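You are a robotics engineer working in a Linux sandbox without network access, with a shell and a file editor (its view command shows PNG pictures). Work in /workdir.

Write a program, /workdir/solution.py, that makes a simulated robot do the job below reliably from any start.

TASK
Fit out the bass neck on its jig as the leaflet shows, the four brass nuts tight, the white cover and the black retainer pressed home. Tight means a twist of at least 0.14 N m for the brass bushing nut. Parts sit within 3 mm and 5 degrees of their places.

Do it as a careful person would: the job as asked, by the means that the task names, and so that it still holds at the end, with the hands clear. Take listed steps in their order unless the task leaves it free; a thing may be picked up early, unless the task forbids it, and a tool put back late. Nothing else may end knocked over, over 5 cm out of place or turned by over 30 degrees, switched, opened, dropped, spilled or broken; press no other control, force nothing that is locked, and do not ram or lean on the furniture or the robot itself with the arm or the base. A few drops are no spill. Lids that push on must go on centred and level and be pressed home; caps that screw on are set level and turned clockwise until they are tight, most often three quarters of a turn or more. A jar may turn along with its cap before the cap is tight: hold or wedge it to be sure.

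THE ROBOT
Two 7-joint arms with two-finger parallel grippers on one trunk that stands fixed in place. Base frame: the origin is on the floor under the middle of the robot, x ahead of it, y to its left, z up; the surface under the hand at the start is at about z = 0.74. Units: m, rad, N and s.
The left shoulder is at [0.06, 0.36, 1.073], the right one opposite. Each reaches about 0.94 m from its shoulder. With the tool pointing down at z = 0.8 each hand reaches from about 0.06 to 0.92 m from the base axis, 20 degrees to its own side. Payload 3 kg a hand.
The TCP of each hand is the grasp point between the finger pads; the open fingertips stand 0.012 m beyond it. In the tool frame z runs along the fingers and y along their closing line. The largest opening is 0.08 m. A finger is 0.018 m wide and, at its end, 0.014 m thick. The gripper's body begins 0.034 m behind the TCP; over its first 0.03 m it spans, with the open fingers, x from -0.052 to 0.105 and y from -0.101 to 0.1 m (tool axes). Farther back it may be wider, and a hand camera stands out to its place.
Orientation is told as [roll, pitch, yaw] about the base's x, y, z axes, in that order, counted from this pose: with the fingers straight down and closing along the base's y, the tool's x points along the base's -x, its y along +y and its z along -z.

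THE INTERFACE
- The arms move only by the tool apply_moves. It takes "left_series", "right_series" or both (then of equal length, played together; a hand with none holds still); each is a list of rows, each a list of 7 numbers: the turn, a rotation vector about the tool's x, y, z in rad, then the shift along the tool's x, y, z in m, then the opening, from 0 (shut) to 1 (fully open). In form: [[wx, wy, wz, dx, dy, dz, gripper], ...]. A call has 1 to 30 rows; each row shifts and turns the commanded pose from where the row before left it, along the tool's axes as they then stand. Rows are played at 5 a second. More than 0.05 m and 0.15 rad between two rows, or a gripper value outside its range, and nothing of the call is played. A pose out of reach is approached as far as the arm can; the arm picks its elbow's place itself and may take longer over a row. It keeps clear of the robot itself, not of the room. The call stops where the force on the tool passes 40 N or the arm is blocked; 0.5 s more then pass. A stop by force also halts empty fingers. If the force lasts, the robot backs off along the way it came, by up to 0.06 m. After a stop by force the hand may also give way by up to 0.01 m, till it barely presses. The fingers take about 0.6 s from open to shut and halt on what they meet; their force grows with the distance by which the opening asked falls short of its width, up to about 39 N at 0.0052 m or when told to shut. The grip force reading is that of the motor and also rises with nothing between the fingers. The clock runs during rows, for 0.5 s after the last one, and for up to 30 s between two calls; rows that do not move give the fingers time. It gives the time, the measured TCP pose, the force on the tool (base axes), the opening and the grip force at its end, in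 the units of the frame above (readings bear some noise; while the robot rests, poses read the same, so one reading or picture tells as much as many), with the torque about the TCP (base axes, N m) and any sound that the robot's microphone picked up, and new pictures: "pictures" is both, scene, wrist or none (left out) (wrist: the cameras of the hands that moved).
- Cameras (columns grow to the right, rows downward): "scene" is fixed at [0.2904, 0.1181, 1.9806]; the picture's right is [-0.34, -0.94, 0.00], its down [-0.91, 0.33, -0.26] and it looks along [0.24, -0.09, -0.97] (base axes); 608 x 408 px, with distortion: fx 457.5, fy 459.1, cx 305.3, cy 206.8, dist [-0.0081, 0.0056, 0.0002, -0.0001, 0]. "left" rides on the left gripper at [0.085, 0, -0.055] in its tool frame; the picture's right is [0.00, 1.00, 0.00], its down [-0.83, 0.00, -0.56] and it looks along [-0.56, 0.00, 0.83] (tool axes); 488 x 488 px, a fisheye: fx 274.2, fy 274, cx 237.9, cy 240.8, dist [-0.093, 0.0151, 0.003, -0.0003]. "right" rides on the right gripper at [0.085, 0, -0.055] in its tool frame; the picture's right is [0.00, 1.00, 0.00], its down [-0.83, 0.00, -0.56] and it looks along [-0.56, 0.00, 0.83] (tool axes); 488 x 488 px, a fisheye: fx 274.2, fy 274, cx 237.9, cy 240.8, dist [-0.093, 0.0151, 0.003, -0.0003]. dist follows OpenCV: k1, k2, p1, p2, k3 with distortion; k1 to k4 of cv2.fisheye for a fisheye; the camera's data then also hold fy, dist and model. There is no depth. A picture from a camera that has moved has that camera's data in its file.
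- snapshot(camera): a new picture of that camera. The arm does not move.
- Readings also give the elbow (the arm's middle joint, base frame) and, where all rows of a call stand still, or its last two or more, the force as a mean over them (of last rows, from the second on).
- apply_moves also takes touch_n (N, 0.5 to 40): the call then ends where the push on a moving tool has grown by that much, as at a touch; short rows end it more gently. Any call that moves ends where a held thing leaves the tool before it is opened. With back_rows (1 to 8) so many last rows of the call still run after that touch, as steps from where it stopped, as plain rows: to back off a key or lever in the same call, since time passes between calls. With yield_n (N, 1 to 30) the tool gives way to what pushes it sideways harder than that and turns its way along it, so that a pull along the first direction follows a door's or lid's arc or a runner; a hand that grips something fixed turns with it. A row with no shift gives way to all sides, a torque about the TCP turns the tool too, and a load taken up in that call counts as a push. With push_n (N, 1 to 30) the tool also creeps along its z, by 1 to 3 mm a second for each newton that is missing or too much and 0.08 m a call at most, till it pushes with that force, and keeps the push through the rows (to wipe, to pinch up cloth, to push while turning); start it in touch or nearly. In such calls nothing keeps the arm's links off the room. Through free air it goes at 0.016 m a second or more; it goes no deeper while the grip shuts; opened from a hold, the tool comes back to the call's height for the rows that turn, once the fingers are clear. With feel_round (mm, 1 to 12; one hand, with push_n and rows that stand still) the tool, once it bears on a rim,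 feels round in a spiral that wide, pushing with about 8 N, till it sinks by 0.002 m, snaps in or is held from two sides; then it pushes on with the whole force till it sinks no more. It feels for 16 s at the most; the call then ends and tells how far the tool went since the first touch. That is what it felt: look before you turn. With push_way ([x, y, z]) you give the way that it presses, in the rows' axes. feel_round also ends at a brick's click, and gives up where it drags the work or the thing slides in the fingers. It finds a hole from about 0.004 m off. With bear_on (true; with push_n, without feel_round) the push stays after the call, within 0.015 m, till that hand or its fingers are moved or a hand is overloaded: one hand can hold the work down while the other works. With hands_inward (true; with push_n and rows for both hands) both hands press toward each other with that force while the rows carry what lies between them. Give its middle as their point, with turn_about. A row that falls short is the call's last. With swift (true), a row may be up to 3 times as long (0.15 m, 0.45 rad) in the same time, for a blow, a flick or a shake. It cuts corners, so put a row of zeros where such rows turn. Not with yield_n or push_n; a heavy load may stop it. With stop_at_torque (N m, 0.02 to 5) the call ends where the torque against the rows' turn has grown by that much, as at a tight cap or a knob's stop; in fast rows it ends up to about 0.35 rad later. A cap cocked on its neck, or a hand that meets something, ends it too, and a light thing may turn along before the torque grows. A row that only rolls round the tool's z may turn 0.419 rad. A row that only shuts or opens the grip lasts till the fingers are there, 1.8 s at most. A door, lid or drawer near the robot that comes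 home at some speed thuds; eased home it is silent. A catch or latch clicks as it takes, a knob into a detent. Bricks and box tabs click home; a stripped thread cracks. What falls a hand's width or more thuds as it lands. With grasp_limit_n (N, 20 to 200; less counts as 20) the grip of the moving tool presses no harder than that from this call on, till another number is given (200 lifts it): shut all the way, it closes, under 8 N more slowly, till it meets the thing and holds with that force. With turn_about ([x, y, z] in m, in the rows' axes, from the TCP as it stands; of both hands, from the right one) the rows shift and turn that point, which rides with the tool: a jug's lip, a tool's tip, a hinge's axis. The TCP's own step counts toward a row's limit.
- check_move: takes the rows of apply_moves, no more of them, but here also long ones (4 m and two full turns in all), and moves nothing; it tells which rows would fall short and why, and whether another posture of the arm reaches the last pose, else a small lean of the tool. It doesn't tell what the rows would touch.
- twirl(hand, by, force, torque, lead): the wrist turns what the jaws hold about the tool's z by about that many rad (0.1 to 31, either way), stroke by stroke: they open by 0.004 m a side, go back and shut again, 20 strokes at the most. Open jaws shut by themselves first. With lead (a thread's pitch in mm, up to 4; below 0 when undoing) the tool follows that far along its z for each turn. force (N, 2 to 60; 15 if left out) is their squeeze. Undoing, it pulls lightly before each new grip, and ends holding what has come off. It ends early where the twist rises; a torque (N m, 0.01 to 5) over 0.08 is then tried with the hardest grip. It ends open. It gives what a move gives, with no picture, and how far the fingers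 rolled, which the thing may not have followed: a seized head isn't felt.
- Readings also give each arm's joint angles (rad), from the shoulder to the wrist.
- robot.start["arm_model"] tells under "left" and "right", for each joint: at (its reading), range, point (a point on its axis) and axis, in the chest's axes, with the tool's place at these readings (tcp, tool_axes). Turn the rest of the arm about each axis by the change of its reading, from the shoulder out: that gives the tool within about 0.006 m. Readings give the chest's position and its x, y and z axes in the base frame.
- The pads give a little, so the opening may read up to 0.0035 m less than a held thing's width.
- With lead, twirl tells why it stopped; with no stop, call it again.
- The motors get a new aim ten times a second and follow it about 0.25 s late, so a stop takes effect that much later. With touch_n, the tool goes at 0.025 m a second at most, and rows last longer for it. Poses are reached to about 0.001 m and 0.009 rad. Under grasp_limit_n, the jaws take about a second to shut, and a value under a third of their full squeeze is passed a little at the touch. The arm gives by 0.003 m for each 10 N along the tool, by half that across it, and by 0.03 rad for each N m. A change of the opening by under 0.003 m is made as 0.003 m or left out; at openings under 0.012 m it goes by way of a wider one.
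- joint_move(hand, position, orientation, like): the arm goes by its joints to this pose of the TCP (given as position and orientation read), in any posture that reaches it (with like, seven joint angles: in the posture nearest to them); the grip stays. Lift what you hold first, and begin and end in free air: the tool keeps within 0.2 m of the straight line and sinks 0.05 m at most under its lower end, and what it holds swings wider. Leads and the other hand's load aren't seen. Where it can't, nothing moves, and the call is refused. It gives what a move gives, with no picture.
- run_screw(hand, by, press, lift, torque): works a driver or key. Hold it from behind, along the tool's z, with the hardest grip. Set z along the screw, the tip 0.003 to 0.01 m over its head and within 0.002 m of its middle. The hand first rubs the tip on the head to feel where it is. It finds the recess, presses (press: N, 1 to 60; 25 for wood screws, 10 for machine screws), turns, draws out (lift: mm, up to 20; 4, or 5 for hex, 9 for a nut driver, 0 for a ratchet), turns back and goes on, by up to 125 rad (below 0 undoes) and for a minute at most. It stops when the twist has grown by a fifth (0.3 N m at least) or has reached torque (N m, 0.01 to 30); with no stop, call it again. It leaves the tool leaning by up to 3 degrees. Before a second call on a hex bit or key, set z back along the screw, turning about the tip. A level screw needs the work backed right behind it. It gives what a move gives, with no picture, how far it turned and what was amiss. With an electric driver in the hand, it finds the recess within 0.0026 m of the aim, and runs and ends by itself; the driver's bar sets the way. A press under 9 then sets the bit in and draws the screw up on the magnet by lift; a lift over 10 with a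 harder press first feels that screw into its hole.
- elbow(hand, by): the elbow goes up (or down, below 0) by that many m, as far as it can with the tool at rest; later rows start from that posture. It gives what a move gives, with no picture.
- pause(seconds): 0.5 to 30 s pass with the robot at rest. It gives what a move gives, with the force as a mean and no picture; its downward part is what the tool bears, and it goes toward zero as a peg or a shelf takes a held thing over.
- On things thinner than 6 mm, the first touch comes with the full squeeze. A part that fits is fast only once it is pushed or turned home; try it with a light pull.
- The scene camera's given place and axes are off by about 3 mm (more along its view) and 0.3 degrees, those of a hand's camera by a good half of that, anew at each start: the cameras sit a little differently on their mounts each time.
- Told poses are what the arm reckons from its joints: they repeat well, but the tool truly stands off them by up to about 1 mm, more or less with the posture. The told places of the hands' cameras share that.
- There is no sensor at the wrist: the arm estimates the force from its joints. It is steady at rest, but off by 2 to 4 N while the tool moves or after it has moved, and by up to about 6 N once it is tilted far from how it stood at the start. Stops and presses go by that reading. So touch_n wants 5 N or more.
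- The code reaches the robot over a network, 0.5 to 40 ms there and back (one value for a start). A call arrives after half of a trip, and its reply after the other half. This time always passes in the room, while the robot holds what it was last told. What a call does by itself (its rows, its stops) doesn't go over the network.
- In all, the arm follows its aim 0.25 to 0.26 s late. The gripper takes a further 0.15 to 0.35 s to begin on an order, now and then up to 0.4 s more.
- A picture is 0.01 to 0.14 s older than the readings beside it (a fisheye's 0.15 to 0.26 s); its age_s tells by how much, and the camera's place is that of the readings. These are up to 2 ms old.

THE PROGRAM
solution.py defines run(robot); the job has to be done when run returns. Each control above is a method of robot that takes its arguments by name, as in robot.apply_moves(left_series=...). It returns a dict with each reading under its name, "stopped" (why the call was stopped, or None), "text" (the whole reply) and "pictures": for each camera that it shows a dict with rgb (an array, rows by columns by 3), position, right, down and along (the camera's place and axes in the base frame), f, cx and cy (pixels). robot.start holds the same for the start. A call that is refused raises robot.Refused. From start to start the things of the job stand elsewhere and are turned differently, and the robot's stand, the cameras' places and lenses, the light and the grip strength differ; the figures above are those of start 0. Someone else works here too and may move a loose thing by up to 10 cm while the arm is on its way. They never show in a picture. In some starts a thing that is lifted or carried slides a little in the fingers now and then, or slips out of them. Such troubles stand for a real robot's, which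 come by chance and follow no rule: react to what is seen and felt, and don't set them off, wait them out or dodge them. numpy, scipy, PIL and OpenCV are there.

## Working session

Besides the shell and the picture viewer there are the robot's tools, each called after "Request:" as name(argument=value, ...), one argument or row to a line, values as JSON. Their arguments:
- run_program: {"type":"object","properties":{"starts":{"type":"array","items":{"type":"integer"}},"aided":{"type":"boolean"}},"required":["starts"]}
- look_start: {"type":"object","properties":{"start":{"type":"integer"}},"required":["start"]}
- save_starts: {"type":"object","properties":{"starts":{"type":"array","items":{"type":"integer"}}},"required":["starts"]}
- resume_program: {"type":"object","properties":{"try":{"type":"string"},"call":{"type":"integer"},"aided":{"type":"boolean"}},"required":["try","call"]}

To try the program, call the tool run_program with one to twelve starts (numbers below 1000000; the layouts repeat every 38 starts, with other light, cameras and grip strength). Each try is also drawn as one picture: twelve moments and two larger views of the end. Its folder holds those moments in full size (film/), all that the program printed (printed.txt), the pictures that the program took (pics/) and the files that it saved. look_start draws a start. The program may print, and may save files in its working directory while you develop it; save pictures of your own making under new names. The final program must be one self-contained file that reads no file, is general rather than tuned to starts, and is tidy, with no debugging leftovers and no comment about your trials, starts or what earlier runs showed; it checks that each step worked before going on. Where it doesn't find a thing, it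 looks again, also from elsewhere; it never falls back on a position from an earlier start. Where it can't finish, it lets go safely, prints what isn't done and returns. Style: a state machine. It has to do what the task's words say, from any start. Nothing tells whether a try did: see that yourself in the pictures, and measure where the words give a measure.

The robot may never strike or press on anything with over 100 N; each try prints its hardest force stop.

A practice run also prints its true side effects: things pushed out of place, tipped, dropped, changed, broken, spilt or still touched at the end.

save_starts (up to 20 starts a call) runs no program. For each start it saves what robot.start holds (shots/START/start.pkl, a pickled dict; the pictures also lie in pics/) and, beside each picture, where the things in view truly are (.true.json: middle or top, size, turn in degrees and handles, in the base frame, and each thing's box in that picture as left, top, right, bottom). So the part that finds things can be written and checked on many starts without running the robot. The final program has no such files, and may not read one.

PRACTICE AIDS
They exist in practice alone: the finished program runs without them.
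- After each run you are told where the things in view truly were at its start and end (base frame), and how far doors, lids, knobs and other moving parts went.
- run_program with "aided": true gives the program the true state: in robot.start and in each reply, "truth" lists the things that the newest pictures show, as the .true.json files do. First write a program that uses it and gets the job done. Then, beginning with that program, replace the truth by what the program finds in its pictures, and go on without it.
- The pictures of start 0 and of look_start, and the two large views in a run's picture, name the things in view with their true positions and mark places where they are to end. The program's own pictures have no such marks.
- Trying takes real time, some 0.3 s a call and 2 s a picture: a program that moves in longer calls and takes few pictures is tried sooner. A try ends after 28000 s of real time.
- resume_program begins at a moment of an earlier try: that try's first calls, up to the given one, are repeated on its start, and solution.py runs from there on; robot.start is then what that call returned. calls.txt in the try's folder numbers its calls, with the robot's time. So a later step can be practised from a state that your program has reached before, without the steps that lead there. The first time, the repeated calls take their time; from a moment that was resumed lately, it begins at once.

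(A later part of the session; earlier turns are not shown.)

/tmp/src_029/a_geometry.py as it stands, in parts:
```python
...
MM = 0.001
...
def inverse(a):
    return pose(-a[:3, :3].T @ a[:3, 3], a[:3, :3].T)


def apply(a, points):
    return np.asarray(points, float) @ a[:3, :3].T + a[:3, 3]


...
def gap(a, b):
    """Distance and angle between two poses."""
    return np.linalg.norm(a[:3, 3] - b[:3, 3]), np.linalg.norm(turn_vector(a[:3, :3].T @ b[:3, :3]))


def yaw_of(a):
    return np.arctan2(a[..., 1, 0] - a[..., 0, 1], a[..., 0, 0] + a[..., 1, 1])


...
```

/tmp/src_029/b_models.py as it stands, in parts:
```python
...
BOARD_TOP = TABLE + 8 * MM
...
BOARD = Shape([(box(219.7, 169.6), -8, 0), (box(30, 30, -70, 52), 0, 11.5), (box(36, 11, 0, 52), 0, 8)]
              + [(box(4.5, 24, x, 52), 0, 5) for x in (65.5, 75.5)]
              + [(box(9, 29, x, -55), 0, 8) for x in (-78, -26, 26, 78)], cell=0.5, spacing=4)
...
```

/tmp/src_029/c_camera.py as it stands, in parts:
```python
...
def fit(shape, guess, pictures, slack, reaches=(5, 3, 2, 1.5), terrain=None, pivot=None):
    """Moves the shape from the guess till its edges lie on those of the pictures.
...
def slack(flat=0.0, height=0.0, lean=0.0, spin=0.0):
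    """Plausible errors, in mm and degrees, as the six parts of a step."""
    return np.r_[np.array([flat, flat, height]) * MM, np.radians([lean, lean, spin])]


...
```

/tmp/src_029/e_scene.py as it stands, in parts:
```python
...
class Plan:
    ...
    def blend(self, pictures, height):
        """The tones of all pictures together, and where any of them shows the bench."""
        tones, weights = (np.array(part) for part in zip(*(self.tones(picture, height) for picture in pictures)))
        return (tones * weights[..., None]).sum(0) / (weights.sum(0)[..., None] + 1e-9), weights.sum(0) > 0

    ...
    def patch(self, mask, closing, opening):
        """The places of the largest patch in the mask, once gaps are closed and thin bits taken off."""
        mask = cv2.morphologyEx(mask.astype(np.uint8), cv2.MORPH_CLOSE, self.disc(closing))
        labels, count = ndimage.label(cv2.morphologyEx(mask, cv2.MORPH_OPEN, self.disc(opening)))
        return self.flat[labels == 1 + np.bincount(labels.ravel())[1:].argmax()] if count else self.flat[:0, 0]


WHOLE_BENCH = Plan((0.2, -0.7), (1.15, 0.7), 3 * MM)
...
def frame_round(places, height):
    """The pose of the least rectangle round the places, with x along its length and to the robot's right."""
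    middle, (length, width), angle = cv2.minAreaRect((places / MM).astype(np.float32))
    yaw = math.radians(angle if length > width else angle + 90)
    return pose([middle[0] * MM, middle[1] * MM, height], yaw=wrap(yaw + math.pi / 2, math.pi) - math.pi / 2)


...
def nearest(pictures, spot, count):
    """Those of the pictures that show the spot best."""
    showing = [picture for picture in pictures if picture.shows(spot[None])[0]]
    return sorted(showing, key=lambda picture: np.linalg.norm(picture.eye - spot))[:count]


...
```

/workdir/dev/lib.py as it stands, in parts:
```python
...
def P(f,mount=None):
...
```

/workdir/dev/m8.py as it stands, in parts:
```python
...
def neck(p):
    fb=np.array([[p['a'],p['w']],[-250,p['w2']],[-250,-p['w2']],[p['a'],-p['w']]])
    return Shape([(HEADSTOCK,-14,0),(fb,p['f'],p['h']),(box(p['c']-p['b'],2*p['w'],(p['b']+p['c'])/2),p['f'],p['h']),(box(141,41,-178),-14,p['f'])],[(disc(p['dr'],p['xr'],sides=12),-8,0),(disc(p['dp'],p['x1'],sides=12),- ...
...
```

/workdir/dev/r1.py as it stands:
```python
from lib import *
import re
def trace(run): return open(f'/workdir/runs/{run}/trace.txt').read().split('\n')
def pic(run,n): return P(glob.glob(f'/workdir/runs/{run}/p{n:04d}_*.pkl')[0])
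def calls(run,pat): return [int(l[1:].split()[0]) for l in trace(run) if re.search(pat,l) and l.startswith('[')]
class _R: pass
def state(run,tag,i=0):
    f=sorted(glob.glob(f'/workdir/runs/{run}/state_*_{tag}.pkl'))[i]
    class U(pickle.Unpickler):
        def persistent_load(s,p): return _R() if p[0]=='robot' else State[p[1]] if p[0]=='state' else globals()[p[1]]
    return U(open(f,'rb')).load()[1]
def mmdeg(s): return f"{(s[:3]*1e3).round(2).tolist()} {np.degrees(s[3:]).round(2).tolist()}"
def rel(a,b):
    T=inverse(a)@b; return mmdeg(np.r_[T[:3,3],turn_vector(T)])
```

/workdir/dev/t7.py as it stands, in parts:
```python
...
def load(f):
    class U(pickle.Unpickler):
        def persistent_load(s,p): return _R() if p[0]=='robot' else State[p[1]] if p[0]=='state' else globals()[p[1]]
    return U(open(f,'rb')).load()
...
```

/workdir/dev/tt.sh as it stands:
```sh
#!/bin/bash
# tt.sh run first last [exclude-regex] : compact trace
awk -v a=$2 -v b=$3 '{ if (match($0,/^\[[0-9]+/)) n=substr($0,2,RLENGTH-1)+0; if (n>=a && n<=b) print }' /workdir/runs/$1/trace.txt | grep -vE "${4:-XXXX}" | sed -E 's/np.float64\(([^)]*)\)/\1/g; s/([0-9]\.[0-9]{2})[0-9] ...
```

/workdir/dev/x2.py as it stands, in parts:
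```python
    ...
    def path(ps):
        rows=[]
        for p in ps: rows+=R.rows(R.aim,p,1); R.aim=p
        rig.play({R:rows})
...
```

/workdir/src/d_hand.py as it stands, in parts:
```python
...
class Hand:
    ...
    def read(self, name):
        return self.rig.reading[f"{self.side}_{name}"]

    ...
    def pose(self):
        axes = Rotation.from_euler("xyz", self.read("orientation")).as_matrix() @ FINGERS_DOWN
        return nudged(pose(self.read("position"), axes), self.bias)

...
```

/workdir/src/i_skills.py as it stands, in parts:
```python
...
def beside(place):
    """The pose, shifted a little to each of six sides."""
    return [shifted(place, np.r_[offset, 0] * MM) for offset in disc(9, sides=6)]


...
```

View /workdir/view/a.png

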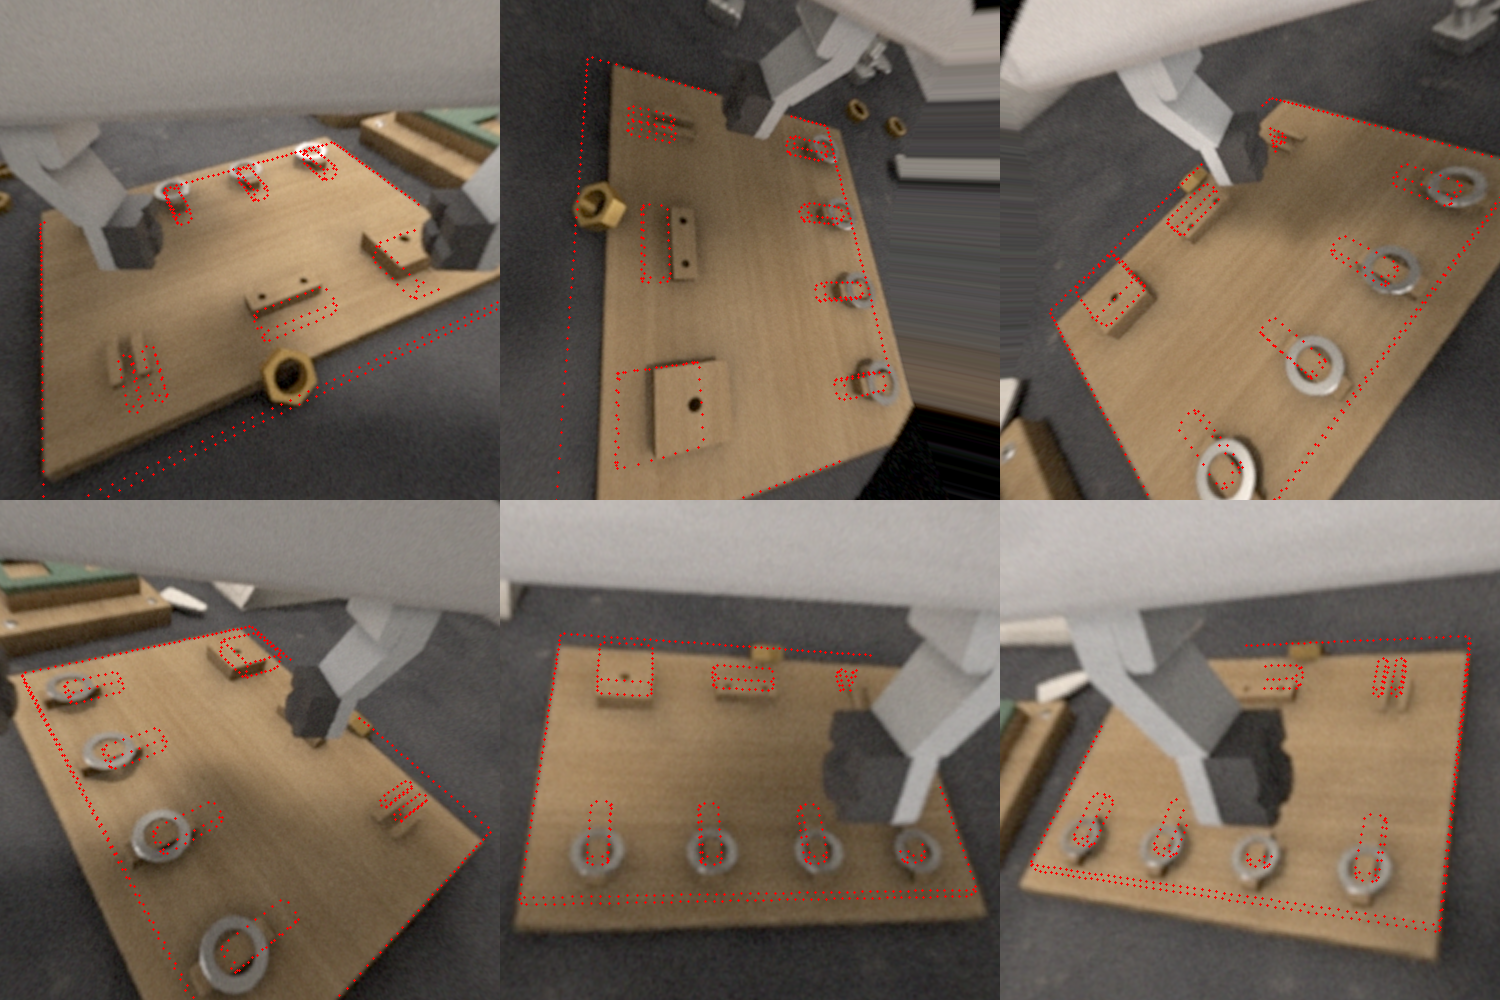

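```bash
cd /workdir && cat > dev/q17.py <<'E'
from r1 import *
import json,time,sys
runs=[os.path.basename(os.path.dirname(f)) for f in sorted(glob.glob('/workdir/runs/02[3-9]*/state_*_CLEAR.pkl'))]
runs=sorted(set(runs))[int(sys.argv[1])::2]
for run in runs:
    try: job=state(run,'CLEAR',0)
    except Exception as e: print(run,'no state',repr(e)[:60]); continue
    b=job.fitter.bench; mount=job.fitter.rig.right.mount
    fs=[f for f in sorted(glob.glob(f'/workdir/runs/{run}/p00*_right.pkl'))][1:12]
    pics=[P(f,mount) for f in fs]
    lay=int(run.split('start')[1])%38
    W=np.array([t['centre'] for t in json.load(open(f'/workdir/shots/{lay}/pics/000_scene.true.json'))['things'] if 'washer' in t['name']])
    def err(T): return ((apply(T,[0,-55*MM,0])-W.mean(0))[:2]*1e3).round(0).tolist()
    tones,_=WHOLE_BENCH.blend(pics,BOARD_TOP)
    bes=apply(inverse(b.jig), np.dstack([WHOLE_BENCH.flat, tones[..., 0]]))[..., 0] > 85 * MM
    places = WHOLE_BENCH.patch(bes & (tones[..., 1] > 0.35) & (tones[..., 2] > -0.15), 3 * MM, 21 * MM)
    rough=frame_round(places,BOARD_TOP); V=nearest(pics,rough[:3,3],5); t=time.time()
    size=np.sort(cv2.minAreaRect((places/MM).astype(np.float32))[1]).round()
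    F=[fit(BOARD,g,V,slack(6,0,0,3),(10,8,6,4,3,2,1.5)) for r in (rough,rough@pose(yaw=math.pi)) for g in [r]+beside(r)]
    old=max(F[0],F[7],key=lambda f:f.support); best=max(F,key=lambda f:f.support)
    wrong=max([f.support for f in F if gap(f.place,best.place)[0]>3*MM or gap(f.place,best.place)[1]>1],default=0)
    print(run,len(W),size,'rough',min(err(rough),err(rough@pose(yaw=math.pi)),key=np.linalg.norm),'old',err(old.place),round(old.support,2),'best',err(best.place),round(best.support,2),'wrong',round(wrong,2),f'{time.time()-t:.0f}s',flush=True)
E
cd dev; (python3 q17.py 0 > /tmp/a0.txt 2>&1 &) ; python3 q17.py 1 > /tmp/a1.txt 2>&1; sleep 8; cat /tmp/a0.txt /tmp/a1.txt | sort
```

```text
023_start1 4 [171. 222.] rough [-2.0, -2.0] old [0.0, -1.0] 0.56 best [0.0, -1.0] 0.56 wrong 0.44 2s
023_start20 4 [171. 222.] rough [-2.0, 4.0] old [-1.0, 2.0] 0.61 best [-1.0, 2.0] 0.61 wrong 0.47 2s
023_start25 4 [168. 219.] rough [1.0, -1.0] old [-0.0, -1.0] 0.61 best [-0.0, -1.0] 0.61 wrong 0.44 2s
023_start3 4 [172. 227.] rough [4.0, -6.0] old [-1.0, -1.0] 0.67 best [-1.0, -1.0] 0.67 wrong 0.51 2s
024_start0 4 [143. 224.] rough [13.0, -2.0] old [11.0, -3.0] 0.35 best [-1.0, -0.0] 0.6 wrong 0.47 2s
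024_start1 4 [168. 225.] rough [0.0, -1.0] old [0.0, -1.0] 0.57 best [0.0, -1.0] 0.57 wrong 0.45 2s
024_start20 4 [171. 222.] rough [-2.0, 4.0] old [-1.0, 2.0] 0.55 best [-1.0, 2.0] 0.55 wrong 0.43 2s
024_start3 4 [157. 227.] rough [12.0, -6.0] old [-1.0, -1.0] 0.66 best [-1.0, -1.0] 0.68 wrong 0.51 2s
025_start11 4 [156. 224.] rough [8.0, 1.0] old [0.0, -0.0] 0.67 best [0.0, -0.0] 0.67 wrong 0.52 2s
025_start14 4 [180. 222.] rough [5.0, 0.0] old [-1.0, 1.0] 0.68 best [-1.0, 1.0] 0.68 wrong 0.55 2s
025_start16 4 [168. 222.] rough [1.0, 0.0] old [0.0, -0.0] 0.71 best [0.0, -0.0] 0.71 wrong 0.54 2s
025_start17 4 [147. 222.] rough [11.0, 0.0] old [8.0, 0.0] 0.45 best [-1.0, 0.0] 0.64 wrong 0.54 2s
025_start21 4 [171. 222.] rough [1.0, 1.0] old [-0.0, 0.0] 0.69 best [-0.0, 0.0] 0.69 wrong 0.56 2s
025_start24 4 [168. 222.] rough [1.0, 0.0] old [0.0, -0.0] 0.69 best [0.0, -0.0] 0.69 wrong 0.56 2s
025_start8 4 [171. 222.] rough [1.0, 1.0] old [0.0, -0.0] 0.67 best [0.0, -0.0] 0.67 wrong 0.51 2s
026_start13 4 [171. 222.] rough [-1.0, 2.0] old [-1.0, 1.0] 0.53 best [-1.0, 1.0] 0.53 wrong 0.42 2s
026_start16 4 [168. 222.] rough [1.0, 0.0] old [0.0, -0.0] 0.7 best [0.0, -0.0] 0.7 wrong 0.53 2s
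026_start21 4 [171. 222.] rough [1.0, 1.0] old [0.0, 0.0] 0.68 best [0.0, 0.0] 0.68 wrong 0.53 2s
026_start24 4 [153. 222.] rough [8.0, 0.0] old [0.0, -0.0] 0.69 best [0.0, -0.0] 0.69 wrong 0.57 2s
027_start22 4 [171. 222.] rough [1.0, 1.0] old [1.0, 1.0] 0.61 best [1.0, 1.0] 0.61 wrong 0.45 2s
027_start25 4 [168. 219.] rough [1.0, -1.0] old [-0.0, -1.0] 0.63 best [-0.0, -1.0] 0.63 wrong 0.46 2s
027_start26 4 [147. 228.] rough [13.0, -2.0] old [8.0, 0.0] 0.37 best [1.0, 0.0] 0.63 wrong 0.47 2s
027_start27 4 [168. 219.] rough [0.0, 1.0] old [-1.0, 1.0] 0.6 best [-1.0, 1.0] 0.6 wrong 0.5 2s
027_start30 4 [171. 222.] rough [0.0, 0.0] old [0.0, -0.0] 0.7 best [0.0, -0.0] 0.7 wrong 0.55 2s
027_start32 4 [171. 231.] rough [-2.0, 5.0] old [-1.0, 0.0] 0.7 best [-1.0, 0.0] 0.7 wrong 0.52 2s
027_start36 4 [152. 224.] rough [11.0, 2.0] old [1.0, -1.0] 0.7 best [1.0, -1.0] 0.71 wrong 0.49 2s
027_start5 4 [171. 222.] rough [2.0, 1.0] old [1.0, 0.0] 0.69 best [1.0, 0.0] 0.69 wrong 0.5 2s
028_start15 4 [171. 222.] rough [1.0, 1.0] old [1.0, 1.0] 0.71 best [1.0, 1.0] 0.71 wrong 0.58 2s
028_start23 4 [168. 222.] rough [0.0, 0.0] old [0.0, 1.0] 0.58 best [0.0, 1.0] 0.58 wrong 0.45 2s
028_start27 4 [171. 219.] rough [-2.0, 1.0] old [-1.0, 1.0] 0.58 best [-1.0, 1.0] 0.58 wrong 0.49 2s
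028_start28 4 [170. 224.] rough [2.0, -2.0] old [2.0, -0.0] 0.65 best [2.0, -0.0] 0.65 wrong 0.51 2s
028_start29 4 [171. 222.] rough [-1.0, 1.0] old [0.0, 0.0] 0.68 best [0.0, 0.0] 0.68 wrong 0.51 2s
028_start30 4 [171. 222.] rough [0.0, 0.0] old [0.0, -0.0] 0.69 best [0.0, -0.0] 0.69 wrong 0.56 2s
028_start32 4 [171. 225.] rough [-2.0, 2.0] old [-1.0, 0.0] 0.72 best [-1.0, 0.0] 0.72 wrong 0.53 2s
028_start34 4 [144. 222.] rough [13.0, 1.0] old [9.0, 1.0] 0.37 best [0.0, 1.0] 0.6 wrong 0.46 2s
028_start37 4 [150. 227.] rough [13.0, 1.0] old [9.0, -0.0] 0.38 best [1.0, 0.0] 0.6 wrong 0.48 2s
028_start6 4 [150. 222.] rough [10.0, 1.0] old [-1.0, -0.0] 0.65 best [-1.0, -0.0] 0.65 wrong 0.48 2s
029_start71 4 [171. 221.] rough [-0.0, -3.0] old [-1.0, -1.0] 0.57 best [-1.0, -1.0] 0.57 wrong 0.46 2s
029_start73 4 [153. 222.] rough [8.0, -1.0] old [1.0, -1.0] 0.68 best [1.0, -1.0] 0.68 wrong 0.52 2s
029_start75 4 [172. 226.] rough [-0.0, 2.0] old [0.0, 1.0] 0.69 best [0.0, 1.0] 0.69 wrong 0.54 2s
029_start76 4 [149. 223.] rough [12.0, -1.0] old [6.0, -1.0] 0.5 best [1.0, 0.0] 0.7 wrong 0.55 2s
029_start77 4 [171. 222.] rough [-2.0, 1.0] old [-2.0, -1.0] 0.58 best [-2.0, -1.0] 0.58 wrong 0.47 2s
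029_start79 4 [156. 225.] rough [16.0, -4.0] old [12.0, -1.0] 0.42 best [2.0, -1.0] 0.51 wrong 0.42 2s
029_start84 4 [168. 222.] rough [-1.0, 1.0] old [-1.0, -1.0] 0.73 best [-1.0, -1.0] 0.73 wrong 0.58 2s
029_start87 4 [174. 225.] rough [-0.0, 1.0] old [0.0, 0.0] 0.64 best [0.0, 0.0] 0.64 wrong 0.52 2s
```

```bash
cd /workdir && cat > dev/q18.py <<'E'
from r1 import *
import json,time,sys
runs=sorted(set(os.path.basename(os.path.dirname(f)) for f in glob.glob('/workdir/runs/02[0-9]*/state_*_CLEAR.pkl')),key=lambda r:(int(r.split('start')[1])%38,r))
for run in runs:
    try: job=state(run,'CLEAR',0)
    except Exception as e: print(run,'no state',repr(e)[:60]); continue
    b=job.fitter.bench; lay=int(run.split('start')[1])%38
    t=[t for t in json.load(open(f'/workdir/shots/{lay}/pics/000_scene.true.json'))['things'] if 'neck' in t['name']][0]
    T=pose(np.array(t['centre']),yaw=math.radians(t['yaw']))@pose([.2935,0,.001]); e=inverse(T)@b.neck.place
    print(lay,run,'neck',(e[:3,3]*1e3).round().astype(int),round(math.degrees(yaw_of(e)),1),'leaf',(b.leaflet[:2,3]*1e3).round().astype(int),round(math.degrees(yaw_of(b.leaflet))),'corner',(b.corner*1e3).round().astype(int))
E
cd dev; python3 q18.py; cd ..; python3 - <<'E'
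import glob,re,collections,numpy as np
S=collections.defaultdict(list)
for f in glob.glob('runs/02[4-9]*/trace.txt'):
    L=open(f).read().split('\n')
    for i,l in enumerate(L):
        m=re.search(r' sure (.*?) \[.* s=([\d.]+) n=(\d+)',l)
        if m:
            nxt=' '.join(L[i+1:i+3]); ok='grasp w' in L[i+1] and 'None' not in L[i+1]
            S[m[1],'ok' if ok else 'not' if 'not where' in nxt else 'drag' if 'push' in L[i+1] else 'fail'].append((float(m[2]),int(m[3])))
for k,v in sorted(S.items()): print(k,len(v),sorted(v)[:9] , np.median([a for a,_ in v]))
E
```

```text
0 024_start0 neck [ 0 -3  1] -0.5 leaf [ 837 -169] -95 corner [ 401 -538]
0 029_start76 neck [ 0 -1  1] -0.4 leaf [ 838 -169] -95 corner [ 401 -538]
1 023_start1 neck [ 1 -1  1] -0.5 leaf [804 -97] -88 corner [ 401 -439]
1 024_start1 neck [ 1 -1  1] -0.4 leaf [804 -97] -88 corner [ 401 -439]
1 029_start77 neck [ 1 -2  2] -0.5 leaf [802 -97] -88 corner [ 401 -439]
2 020_start2 neck [0 2 1] 0.5 leaf [ 827 -157] -85 corner [ 350 -538]
3 023_start3 neck [1 2 1] 0.5 leaf [ 793 -157] -96 corner [ 401 -589]
3 024_start3 neck [1 2 1] 0.5 leaf [ 793 -157] -96 corner [ 401 -589]
3 029_start79 neck [1 2 1] 0.7 leaf [ 795 -148] -96 corner [ 401 -589]
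5 027_start5 neck [1 2 1] 0.2 leaf [ 718 -163] -96 corner [ 302 -439]
6 028_start6 neck [ 1 -3  1] -0.1 leaf [ 755 -328] -86 corner [ 302 -589]
8 025_start8 neck [0 0 0] 0.1 leaf [ 819 -181] -81 corner [ 353 -538]
8 029_start84 neck [1 0 1] -0.1 leaf [ 818 -184] -81 corner [ 350 -538]
9 021_start9 neck [1 0 1] -0.1 leaf [ 911 -271] -87 corner [ 452 -589]
10 020_start10 neck [-1  1  1] 0.1 leaf [860 -91] -92 corner [ 401 -436]
11 025_start11 neck [1 2 0] 0.3 leaf [ 824 -217] -96 corner [ 401 -538]
11 029_start87 neck [0 2 1] 0.2 leaf [ 824 -217] -96 corner [ 401 -538]
12 021_start12 neck [1 2 1] 0.4 leaf [ 819 -160] -85 corner [ 350 -487]
13 026_start13 neck [-1  2  1] 0.2 leaf [ 731 -247] -88 corner [ 302 -535]
14 025_start14 neck [0 0 1] 0.0 leaf [ 750 -136] -88 corner [ 350 -487]
15 022_start15 neck [0 1 1] 0.2 leaf [ 805 -181] -86 corner [ 353 -439]
15 028_start15 neck [0 2 1] 0.2 leaf [ 805 -181] -86 corner [ 353 -439]
16 025_start16 neck [0 2 1] 0.6 leaf [ 733 -190] -86 corner [ 302 -487]
16 026_start16 neck [0 3 1] 0.5 leaf [ 733 -190] -86 corner [ 302 -487]
17 025_start17 neck [ 1 -1  1] -0.1 leaf [762 -94] -90 corner [ 302 -487]
18 022_start18 neck [1 1 2] 0.3 leaf [841 -94] -90 corner [ 401 -439]
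19 021_start19 neck [0 2 1] 0.5 leaf [ 881 -202] -104 corner [ 503 -589]
20 020_start20 neck [-1 -2  1] -0.2 leaf [ 822 -292] -97 corner [ 401 -586]
20 023_start20 neck [-1 -3  1] -0.2 leaf [ 822 -292] -97 corner [ 401 -586]
20 024_start20 neck [-1 -3  1] -0.2 leaf [ 822 -292] -97 corner [ 401 -586]
21 025_start21 neck [1 3 1] 0.4 leaf [784 -94] -89 corner [ 350 -439]
21 026_start21 neck [0 3 1] 0.5 leaf [784 -94] -89 corner [ 350 -439]
22 027_start22 neck [0 1 1] 0.2 leaf [ 805 -148] -95 corner [ 404 -436]
23 028_start23 neck [1 2 2] 0.2 leaf [ 848 -136] -94 corner [ 401 -487]
24 020_start24 neck [ 2 -4  2] -0.5 leaf [ 899 -214] -86 corner [ 449 -493]
24 021_start24 neck [ 1 -1  1] -0.4 leaf [ 895 -214] -86 corner [ 452 -487]
24 025_start24 neck [ 1 -1  1] -0.3 leaf [ 895 -214] -86 corner [ 452 -487]
24 026_start24 neck [ 1 -1  1] -0.3 leaf [ 895 -214] -86 corner [ 452 -487]
25 023_start25 neck [ 2 -1  1] -0.2 leaf [ 866 -175] -87 corner [ 452 -589]
25 027_start25 neck [ 2 -1  1] -0.2 leaf [ 867 -175] -87 corner [ 452 -589]
26 027_start26 neck [0 1 1] 0.3 leaf [ 853 -298] -86 corner [ 401 -589]
27 027_start27 neck [ 0 -3  1] -0.4 leaf [717 -37] -81 corner [ 251 -337]
27 028_start27 neck [-1 -3  1] -0.4 leaf [717 -37] -81 corner [ 251 -337]
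28 028_start28 neck [1 2 0] -0.2 leaf [735 -97] -86 corner [ 305 -538]
29 028_start29 neck [0 0 1] 0.1 leaf [719 -82] -96 corner [ 302 -439]
30 027_start30 neck [1 0 0] -0.2 leaf [ 774 -160] -82 corner [ 302 -490]
30 028_start30 neck [1 0 0] -0.2 leaf [ 774 -160] -82 corner [ 302 -490]
31 022_start31 neck [1 0 1] 0.1 leaf [839 -43] -91 corner [ 452 -487]
32 027_start32 neck [ 0 -2  1] -0.3 leaf [ 834 -145] -87 corner [ 401 -487]
32 028_start32 neck [ 0 -2  1] -0.2 leaf [ 834 -145] -87 corner [ 401 -487]
33 022_start33 neck [2 3 1] 0.6 leaf [910 -13] -82 corner [ 452 -388]
33 029_start71 neck [1 2 2] 0.6 leaf [908 -13] -82 corner [ 452 -388]
34 028_start34 neck [ 0 -2  1] -0.3 leaf [ 751 -205] -85 corner [ 302 -589]
35 029_start73 neck [1 3 1] 0.4 leaf [ 852 -154] -97 corner [ 452 -541]
36 027_start36 neck [1 4 1] 0.4 leaf [ 784 -166] -82 corner [ 302 -538]
37 028_start37 neck [1 3 1] 0.4 leaf [813 -79] -91 corner [ 353 -388]
37 029_start75 neck [0 2 1] 0.4 leaf [813 -76] -90 corner [ 353 -388]
('bone nut', 'ok') 49 [(0.53, 138), (0.55, 96), (0.66, 96), (0.66, 138), (0.69, 125), (0.71, 96), (0.71, 125), (0.73, 138), (0.74, 138)] 0.82
('brass nut', 'not') 1 [(0.29, 124)] 0.29
('brass nut', 'ok') 166 [(0.28, 123), (0.29, 124), (0.31, 124), (0.33, 139), (0.34, 109), (0.34, 114), (0.35, 124), (0.36, 139), (0.37, 123)] 0.75
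('cover', 'drag') 15 [(0.0, 0), (0.51, 144), (0.51, 155), (0.52, 140), (0.54, 132), (0.54, 170), (0.58, 107), (0.75, 142), (0.77, 128)] 0.75
('cover', 'fail') 4 [(0.3, 86), (0.48, 141), (0.56, 106), (0.7, 142)] 0.52
('cover', 'not') 2 [(0.28, 106), (0.57, 142)] 0.425
('cover', 'ok') 59 [(0.34, 142), (0.35, 126), (0.41, 108), (0.47, 130), (0.49, 127), (0.53, 140), (0.6, 169), (0.68, 108), (0.71, 126)] 0.83
('machine head', 'not') 4 [(0.15, 243), (0.17, 222), (0.19, 242), (0.29, 250)] 0.18
('machine head', 'ok') 172 [(0.31, 208), (0.31, 212), (0.31, 243), (0.31, 245), (0.31, 248), (0.32, 225), (0.33, 242), (0.34, 242), (0.34, 247)] 0.59
('retainer', 'ok') 44 [(0.2, 68), (0.26, 66), (0.27, 67), (0.29, 66), (0.32, 130), (0.34, 67), (0.34, 67), (0.35, 55), (0.36, 64)] 0.56
('washer', 'drag') 1 [(0.64, 79)] 0.64
('washer', 'fail') 5 [(0.32, 94), (0.32, 94), (0.73, 93), (0.76, 94), (0.77, 94)] 0.73
('washer', 'not') 1 [(0.2, 95)] 0.2
('washer', 'ok') 159 [(0.26, 81), (0.27, 93), (0.28, 94), (0.31, 93), (0.31, 93), (0.32, 93), (0.32, 95), (0.32, 96), (0.33, 94)] 0.72
```

```bash
cd /workdir && python3 - <<'E'
import glob,re,collections,numpy as np
S=collections.defaultdict(list)
for f in glob.glob('runs/02[6-9]*/trace.txt'):
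    L=open(f).read().split('\n')
    for i,l in enumerate(L):
        m=re.search(r' sure (.*?) \[.* s=([\d.]+) n=(\d+)',l)
        if m:
            nxt=' '.join(L[i+1:i+3]); ok='grasp w' in L[i+1] and 'None' not in L[i+1]
            S[m[1],'ok' if ok else 'not' if 'not where' in nxt else 'drag' if 'push' in L[i+1] else 'fail'].append((float(m[2]),f[5:16].replace('_start',':')))
for k,v in sorted(S.items()): print(k,len(v),sorted(v)[:7] , np.median([a for a,_ in v]))
E
for s in 76 75; do dev/tt.sh 029_start$s 0 2000 "stroke|inhand|drift|anchor|neck \[" 170 | grep -B4 -A1 -E "^[A-Z_]+: "; done
```

```text
('bone nut', 'ok') 36 [(0.66, '028:23'), (0.71, '026:13'), (0.71, '028:27'), (0.75, '027:27'), (0.75, '028:23'), (0.78, '026:24'), (0.79, '028:34')] 0.85
('brass nut', 'not') 1 [(0.29, '028:27')] 0.29
('brass nut', 'ok') 118 [(0.61, '028:23'), (0.63, '027:25'), (0.66, '028:23'), (0.66, '028:34'), (0.67, '028:23'), (0.67, '028:34'), (0.67, '028:37')] 0.78
('cover', 'drag') 9 [(0.0, '029:73'), (0.51, '029:73'), (0.51, '029:73'), (0.75, '028:27'), (0.77, '028:27'), (0.77, '028:27'), (0.82, '029:76')] 0.77
('cover', 'fail') 4 [(0.3, '029:73'), (0.48, '029:73'), (0.56, '029:73'), (0.7, '027:27')] 0.52
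('cover', 'not') 2 [(0.28, '029:73'), (0.57, '029:75')] 0.425
('cover', 'ok') 38 [(0.71, '027:25'), (0.74, '028:37'), (0.75, '026:13'), (0.76, '026:16'), (0.76, '027:27'), (0.77, '028:15'), (0.77, '029:79')] 0.83
('machine head', 'not') 1 [(0.17, '028:28')] 0.17
('machine head', 'ok') 126 [(0.49, '028:30'), (0.5, '028:23'), (0.51, '027:30'), (0.51, '029:71'), (0.52, '028:23'), (0.52, '028:32'), (0.53, '026:21')] 0.6
('retainer', 'ok') 32 [(0.43, '028:15'), (0.44, '028:37'), (0.47, '028:23'), (0.47, '029:84'), (0.48, '027:26'), (0.49, '029:75'), (0.5, '026:13')] 0.605
('washer', 'drag') 1 [(0.64, '029:79')] 0.64
('washer', 'fail') 5 [(0.32, '029:79'), (0.32, '029:79'), (0.73, '029:75'), (0.76, '029:76'), (0.77, '029:76')] 0.73
('washer', 'ok') 115 [(0.61, '029:71'), (0.64, '028:37'), (0.64, '029:71'), (0.64, '029:79'), (0.65, '028:23'), (0.65, '029:79'), (0.66, '028:23')] 0.73
[204] STATE WASHERS real 666
[204] MOVE washer [646 -203 757] seat right>right cost 0.4 lean 0,0 w23 p0.3
[206] sure washer [-0.57 0.16 0] [0 0 -0.08] s=0.77 n=94
[210] grasp w 0.0292 want 0.0226 miss None
WASHERS: the fingers did not shut on the washer as they should
[211] STATE RECOVER real 679
--
[280] seen_in washer 1/1 True s=0.71 n=67 tones [0.34 0.05 -0.01] off [1.4 -0.8 1.7] 
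[280] MOVE washer [706 -317 749] seat right>right cost 2.8 lean 0,0 w23 p2.8
[282] sure washer [-0.18 0.4 0] [-0 -0 -0.04] s=0.76 n=94
[286] grasp w 0.0283 want 0.0226 miss None
WASHERS: the fingers did not shut on the washer as they should
[287] STATE RECOVER real 825
--
[301] STATE WASHERS real 857
[301] MOVE washer [709 -314 749] seat right>right cost 2.9 lean 0,0 w23 p2.8
[303] sure washer [0.12 -0.71 0] [-0 0 -0.07] s=0.75 n=70
[306] grasp w 0.0202 want 0.0226 miss [0.36 0 -0.73]
WASHERS: the washer has slipped out of the fingers
[309] STATE RECOVER real 884
[214] seen_in washer 1/1 True s=0.71 n=64 tones [0.4 0.11 0.01] off [-0.8 0.2 0.2] 
[214] MOVE washer [587 -13 757] seat right>right cost 2.5 lean 0,0 w23 p2.5
[216] sure washer [-0.79 0.3 0] [-0 0 -0.06] s=0.73 n=93
[220] grasp w 0.0288 want 0.0226 miss None
WASHERS: the fingers did not shut on the washer as they should
[221] STATE RECOVER real 666
--
[648] insert True off [-0.74 2.79 -1.43] [0.49 -0.77 -0.28]
[651] seen_in cover 1/1 True s=0.62 n=142 tones [1 0.08 0.02] off [0 -0.9 2.1] 
[656] seen_in cover 1/1 False s=0.38 n=126 tones [0.79 0.09 0.02] off [-0.3 -0.8 2.2] 
[660] seen_in cover 2/2 True s=0.58 n=268 tones [0.82 0.09 0.02] off [-0.8 -1.1 2] 
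COVER: the cover is not home
[661] STATE RECOVER real 2189
--
[672] search_near [0.614 0.2 0.792] missing {}
[679] STATE COVER real 2260
[679] MOVE cover [614 202 804] seat right>right cost 0.8 lean 10,10 w22 p0.2
[681] sure cover [-0.54 -1.95 0] [-0 -0 3.28] s=0.57 n=142
COVER: the cover is not where it was
[682] STATE RECOVER real 2267
```

```bash
cd /workdir && dev/tt.sh 029_start75 160 275 "stroke|inhand|drift|anchor|neck \[" 170; dev/tt.sh 029_start75 630 760 "stroke|anchor|neck \[" 170; dev/tt.sh 029_start76 200 345 "stroke|inhand|drift|anchor|neck \[" 170
```

```text
[173] neck end [-0.73 -0.4 9.87] [-1.45 0.04 -0.16] s=0.72 n=716 to goal [-0.46 -1.1 0.1] [-0.24 -0.32 -0.18]
[174] STATE WASHERS real 555
[174] MOVE washer [584 -65 757] seat right>right cost 0.1 lean 0,0 w23 p0.0
[176] sure washer [-0.49 0.22 0] [0 -0 0.04] s=0.74 n=93
[179] grasp w 0.0208 want 0.0226 miss [0.09 0 -0.96]
[185] insert True off [-0.15 1.08 -1.12] [-0.07 -0.09 0.17]
[188] seen_in washer 1/1 True s=0.67 n=68 tones [0.36 0.11 0] off [-0.4 0.2 0] 
[188] MOVE washer [582 -117 757] seat right>right cost 0.1 lean 0,0 w23 p0.0
[190] sure washer [-0.97 0.23 0] [0 -0 0.1] s=0.74 n=93
[193] grasp w 0.0206 want 0.0226 miss [0.29 0 0.32]
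[198] insert True off [0.19 1.33 -1.04] [-0.01 0.12 -0.19]
[201] seen_in washer 1/1 True s=0.68 n=69 tones [0.35 0.11 0] off [0.5 0 1.9] 
[201] MOVE washer [578 -169 757] seat right>right cost 0.2 lean 0,0 w23 p0.0
[203] sure washer [-0.05 0.5 0.01] [-0 -0 -0.01] s=0.74 n=93
[206] grasp w 0.0206 want 0.0226 miss [-0.16 0 -0.35]
[211] insert True off [0.1 1.15 -1.11] [0.11 0.05 0.23]
[214] seen_in washer 1/1 True s=0.71 n=64 tones [0.4 0.11 0.01] off [-0.8 0.2 0.2] 
[214] MOVE washer [587 -13 757] seat right>right cost 2.5 lean 0,0 w23 p2.5
[216] sure washer [-0.79 0.3 0] [-0 0 -0.06] s=0.73 n=93
[220] grasp w 0.0288 want 0.0226 miss None
WASHERS: the fingers did not shut on the washer as they should
[221] STATE RECOVER real 666
[232] examine washer [586.26 -12.73 756] [-0 0 -0.09] -> ['[587.24 -13.14 756.08] [-0 -0 -0.28]']
[232] found in 0s []
[232] search_near [ 0.587 -0.013 0.757] missing {}
[239] STATE WASHERS real 715
[239] MOVE washer [587 -13 757] seat right>right cost 2.5 lean 0,0 w23 p2.5
[241] sure washer [-0.71 0.1 0.01] [0 0 -0.02] s=0.69 n=93
[244] grasp w 0.0206 want 0.0226 miss [-0.52 0 -1.55]
[252] insert True off [-0.36 0.76 -1.31] [-0.35 -0.18 0.28]
[255] seen_in washer 1/1 True s=0.67 n=70 tones [0.33 0.11 -0] off [0.5 -0.5 2] 
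[261] seen_in washer 3/3 True s=0.68 n=188 tones [0.23 0.09 0.02] off [-1.1 0.2 -0.2] 
[261] seen_in washer 3/3 True s=0.65 n=187 tones [0.21 0.09 0.01] off [-1 0.4 -0.3] 
[261] seen_in washer 3/3 True s=0.72 n=189 tones [0.61 0.08 0.01] off [-1.4 0.1 0] 
[261] seen_in washer 3/3 True s=0.73 n=182 tones [0.51 0.08 0.01] off [-1.3 -0.3 -0.3] 
[262] STATE NUTS real 761
[262] MOVE nut [631 -27 752] seat right>right cost 0.0 lean 0,0 w19 p0.0
[264] sure nut [-0.51 -0.03 0.01] [0 -0 -0.13] s=0.83 n=125
[267] grasp w 0.0183 want 0.019 miss [0.09 0 0.11]
[631] push 22 {} went [0.3 0.5 -1.4] z 820.4 F [-9.9 -5.5 22.2] ['heard: snap']
[633] seen_in retainer 1/1 True s=0.60 n=51 tones [-0.25 0.05 -0] off [-0.2 -0.4 0.1] 
[634] STATE COVER real 2055
[634] MOVE cover [400 -175 745] seat right>right cost 0.8 lean 10,10 w22 p0.2
[636] sure cover [-0.52 0.88 0.01] [0 -0 0.04] s=0.82 n=126
[639] grasp w 0.0202 want 0.0216 miss [-0.21 0 -0.4]
[642] inhand [1.6 -0.6 -0] [-1.5 -0.2 -7.2] s=0.57/0.39 n=100 SLID 0.0202
[642] drift [-0.01 -0.16 0.1] s=0.58 n=332
[647] bears_on -1.78
[648] push 12 {'feel_round': 2} went [-0.8 1.7 -4.3] z 811.0 F [-1.9 2.7 0] ['it sank and bears again or is held from two sides; the com']
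[648] insert True off [-0.74 2.79 -1.43] [0.49 -0.77 -0.28]
[651] seen_in cover 1/1 True s=0.62 n=142 tones [1 0.08 0.02] off [0 -0.9 2.1] 
[656] seen_in cover 1/1 False s=0.38 n=126 tones [0.79 0.09 0.02] off [-0.3 -0.8 2.2] 
[660] seen_in cover 2/2 True s=0.58 n=268 tones [0.82 0.09 0.02] off [-0.8 -1.1 2] 
COVER: the cover is not home
[661] STATE RECOVER real 2189
[668] seen_in cover 3/3 False s=0.55 n=389 tones [1.08 0.07 0.01] off [-0.7 -1.3 3.9] 
[668] found in 11s [('cove' [613 200 802] 0.61 10)]
[672] examine cover [612.77 199.73 796.96] [-8.66 -7.57 -96.26] -> ['[613.59 201.84 799.14] [-0 0 -99.18]']
[672] search_near [0.614 0.2 0.792] missing {}
[679] STATE COVER real 2260
[679] MOVE cover [614 202 804] seat right>right cost 0.8 lean 10,10 w22 p0.2
[681] sure cover [-0.54 -1.95 0] [-0 -0 3.28] s=0.57 n=142
COVER: the cover is not where it was
[682] STATE RECOVER real 2267
[693] examine cover [613.59 201.84 799.14] [-0 0 -99.18] -> ['[612.82 199.6 796.92] [-8.83 -7.25 -95.97]']
[693] found in 0s []
[693] search_near [0.614 0.202 0.804] missing {}
[700] STATE COVER real 2318
[700] MOVE cover [613 200 802] seat left>left cost 1.4 lean 5,5 w22 p0.2
[703] sure cover [0.64 0.05 0.11] [0.78 0.22 -0.2] s=0.91 n=108
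[706] grasp w 0.0204 want 0.0216 miss [-0.43 0 0.11]
[709] inhand [-0.1 0.3 -0.1] [-0 -0.9 -0.9] s=0.85/0.85 n=66 0.0204
[709] drift [0.06 -0.11 0.06] s=0.64 n=265
[715] insert True off [-0.17 -0.09 -0.18] [0.17 -0.05 -0.2]
[718] seen_in cover 1/1 True s=0.91 n=108 tones [0.96 -0.02 0.04] off [-0 -0 2] 
[723] push 22 {} went [0.3 -0.1 -0.9] z 814.9 F [-4.4 1.8 21.7] ['heard: snap']
[725] seen_in cover 1/1 True s=0.88 n=126 tones [0.89 -0.02 0.04] off [0.1 0.3 0.5] 
[726] STATE INSPECT real 2396
[732] seen_in nut 3/3 True s=0.76 n=327 tones [0.29 0.68 0.14] off [-0.7 0.2 -0] 
[732] seen_in nut 3/3 True s=0.76 n=323 tones [0.15 0.68 0.11] off [-0.3 0.3 -0.1] 
[732] seen_in nut 3/3 True s=0.64 n=345 tones [0.13 0.7 0.16] off [-1 -0.3 -0.2] 
[732] seen_in nut 3/3 True s=0.68 n=340 tones [0.13 0.7 0.17] off [-0.2 -0.4 -0.2] 
[732] seen_in bone nut 3/3 True s=0.88 n=303 tones [1.01 0.08 0.06] off [-1.1 -0.5 0.4] 
[732] seen_in retainer 3/3 True s=0.66 n=168 tones [-0.27 -0.07 0.01] off [-0.3 0.1 -0.8] 
[732] seen_in cover 3/3 True s=0.79 n=394 tones [1.08 -0.03 0.04] off [-0.1 -0.1 1] 
[733] STATE DONE real 2411
The neck is fitted out.
[203] neck end [0.44 0.05 0.18] [-0.07 -0.03 0.06] s=0.69 n=719 to goal [0.07 -0.71 0.05] [-0.07 0.06 -0.03]
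[204] STATE WASHERS real 666
[204] MOVE washer [646 -203 757] seat right>right cost 0.4 lean 0,0 w23 p0.3
[206] sure washer [-0.57 0.16 0] [0 0 -0.08] s=0.77 n=94
[210] grasp w 0.0292 want 0.0226 miss None
WASHERS: the fingers did not shut on the washer as they should
[211] STATE RECOVER real 679
[224] found in 1s [('bone' [786 -296 749] 0.71 14) ('wash' [617 -304 757] 0.7 0) ('wash' [706 -317 749] 0.66 0) ('wash' [635 -255 757] 0.73 0) ('wash' [601 -354 757] 0.72
[230] examine bone nut [784.7 -295.18 744.04] [19.15 -4.13 162.34] -> ['[783.95 -294.81 745] [19.7 -4.95 162.64]']
[230] search_near [ 0.646 -0.203 0.757] missing {}
[237] STATE WASHERS real 738
[237] MOVE washer [617 -304 757] seat right>right cost 0.1 lean 0,0 w23 p0.0
[239] sure washer [0.52 0 0.01] [-0 -0 -0.06] s=0.76 n=94
[242] grasp w 0.0204 want 0.0226 miss [-0.79 0 -0.62]
[250] insert True off [-0.3 0.41 -0.78] [-0.08 0.13 0.1]
[253] seen_in washer 1/1 True s=0.71 n=67 tones [0.24 0.06 -0.01] off [1.5 -0.7 1.8] 
[253] MOVE washer [635 -255 757] seat right>right cost 0.1 lean 0,0 w23 p0.0
[255] sure washer [0.44 0.21 0.01] [0 -0 -0.07] s=0.74 n=94
[258] grasp w 0.0203 want 0.0226 miss [-0.11 0 -0.52]
[263] insert True off [0.15 0.15 -0.92] [0.21 -0.13 0.08]
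[266] seen_in washer 1/1 True s=0.73 n=65 tones [0.42 0.04 -0] off [-0.2 -0.5 0] 
[266] MOVE washer [601 -354 757] seat right>right cost 0.0 lean 0,0 w23 p0.0
[268] sure washer [-0.05 0.6 0] [-0 -0 -0.04] s=0.76 n=94
[271] grasp w 0.0204 want 0.0226 miss [-0.24 0 -0.05]
[277] insert True off [-0.07 0.16 -1.24] [-0.06 -0.03 -0.15]
[280] seen_in washer 1/1 True s=0.71 n=67 tones [0.34 0.05 -0.01] off [1.4 -0.8 1.7] 
[280] MOVE washer [706 -317 749] seat right>right cost 2.8 lean 0,0 w23 p2.8
[282] sure washer [-0.18 0.4 0] [-0 -0 -0.04] s=0.76 n=94
[286] grasp w 0.0283 want 0.0226 miss None
WASHERS: the fingers did not shut on the washer as they should
[287] STATE RECOVER real 825
[294] found in 1s [('wash' [709 -314 749] 0.68 0)]
[294] search_near [ 0.706 -0.317 0.749] missing {}
[301] STATE WASHERS real 857
[301] MOVE washer [709 -314 749] seat right>right cost 2.9 lean 0,0 w23 p2.8
[303] sure washer [0.12 -0.71 0] [-0 0 -0.07] s=0.75 n=70
[306] grasp w 0.0202 want 0.0226 miss [0.36 0 -0.73]
WASHERS: the washer has slipped out of the fingers
[309] STATE RECOVER real 884
[317] seen_in washer 3/3 True s=0.73 n=191 tones [0.35 0.04 0] off [-0.6 -0.5 -0.2] 
[317] found in 0s []
[317] search_near [0.642 0.005 0.846] missing {}
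[324] STATE WASHERS real 923
[330] seen_in washer 3/3 True s=0.71 n=186 tones [0.25 0.04 0.01] off [0.3 0.1 -0.5] 
[330] seen_in washer 3/3 True s=0.68 n=194 tones [0.19 0.04 0.01] off [0.1 -0.4 -0.5] 
[330] seen_in washer 3/3 True s=0.73 n=202 tones [0.41 0.05 0] off [0.1 -0.3 -0.2] 
[330] seen_in washer 3/3 True s=0.78 n=196 tones [0.49 0.05 0.01] off [-0.5 -0.6 -0.3] 
[331] STATE NUTS real 937
[331] MOVE nut [565 -137 744] seat right>right cost 0.0 lean 0,0 w19 p0.0
[333] sure nut [-0.19 0.38 0.02] [0 -0 -0.31] s=0.84 n=125
[336] grasp w 0.0181 want 0.019 miss [0.2 0 -0.85]
[342] insert True off [-0.16 0.1 -0.22] [-0.06 0.13 0.21]
[345] seen_in nut 1/1 True s=0.83 n=101 tones [-0 0.79 0.04] off [-0.1 -0.6 6.1] 
```

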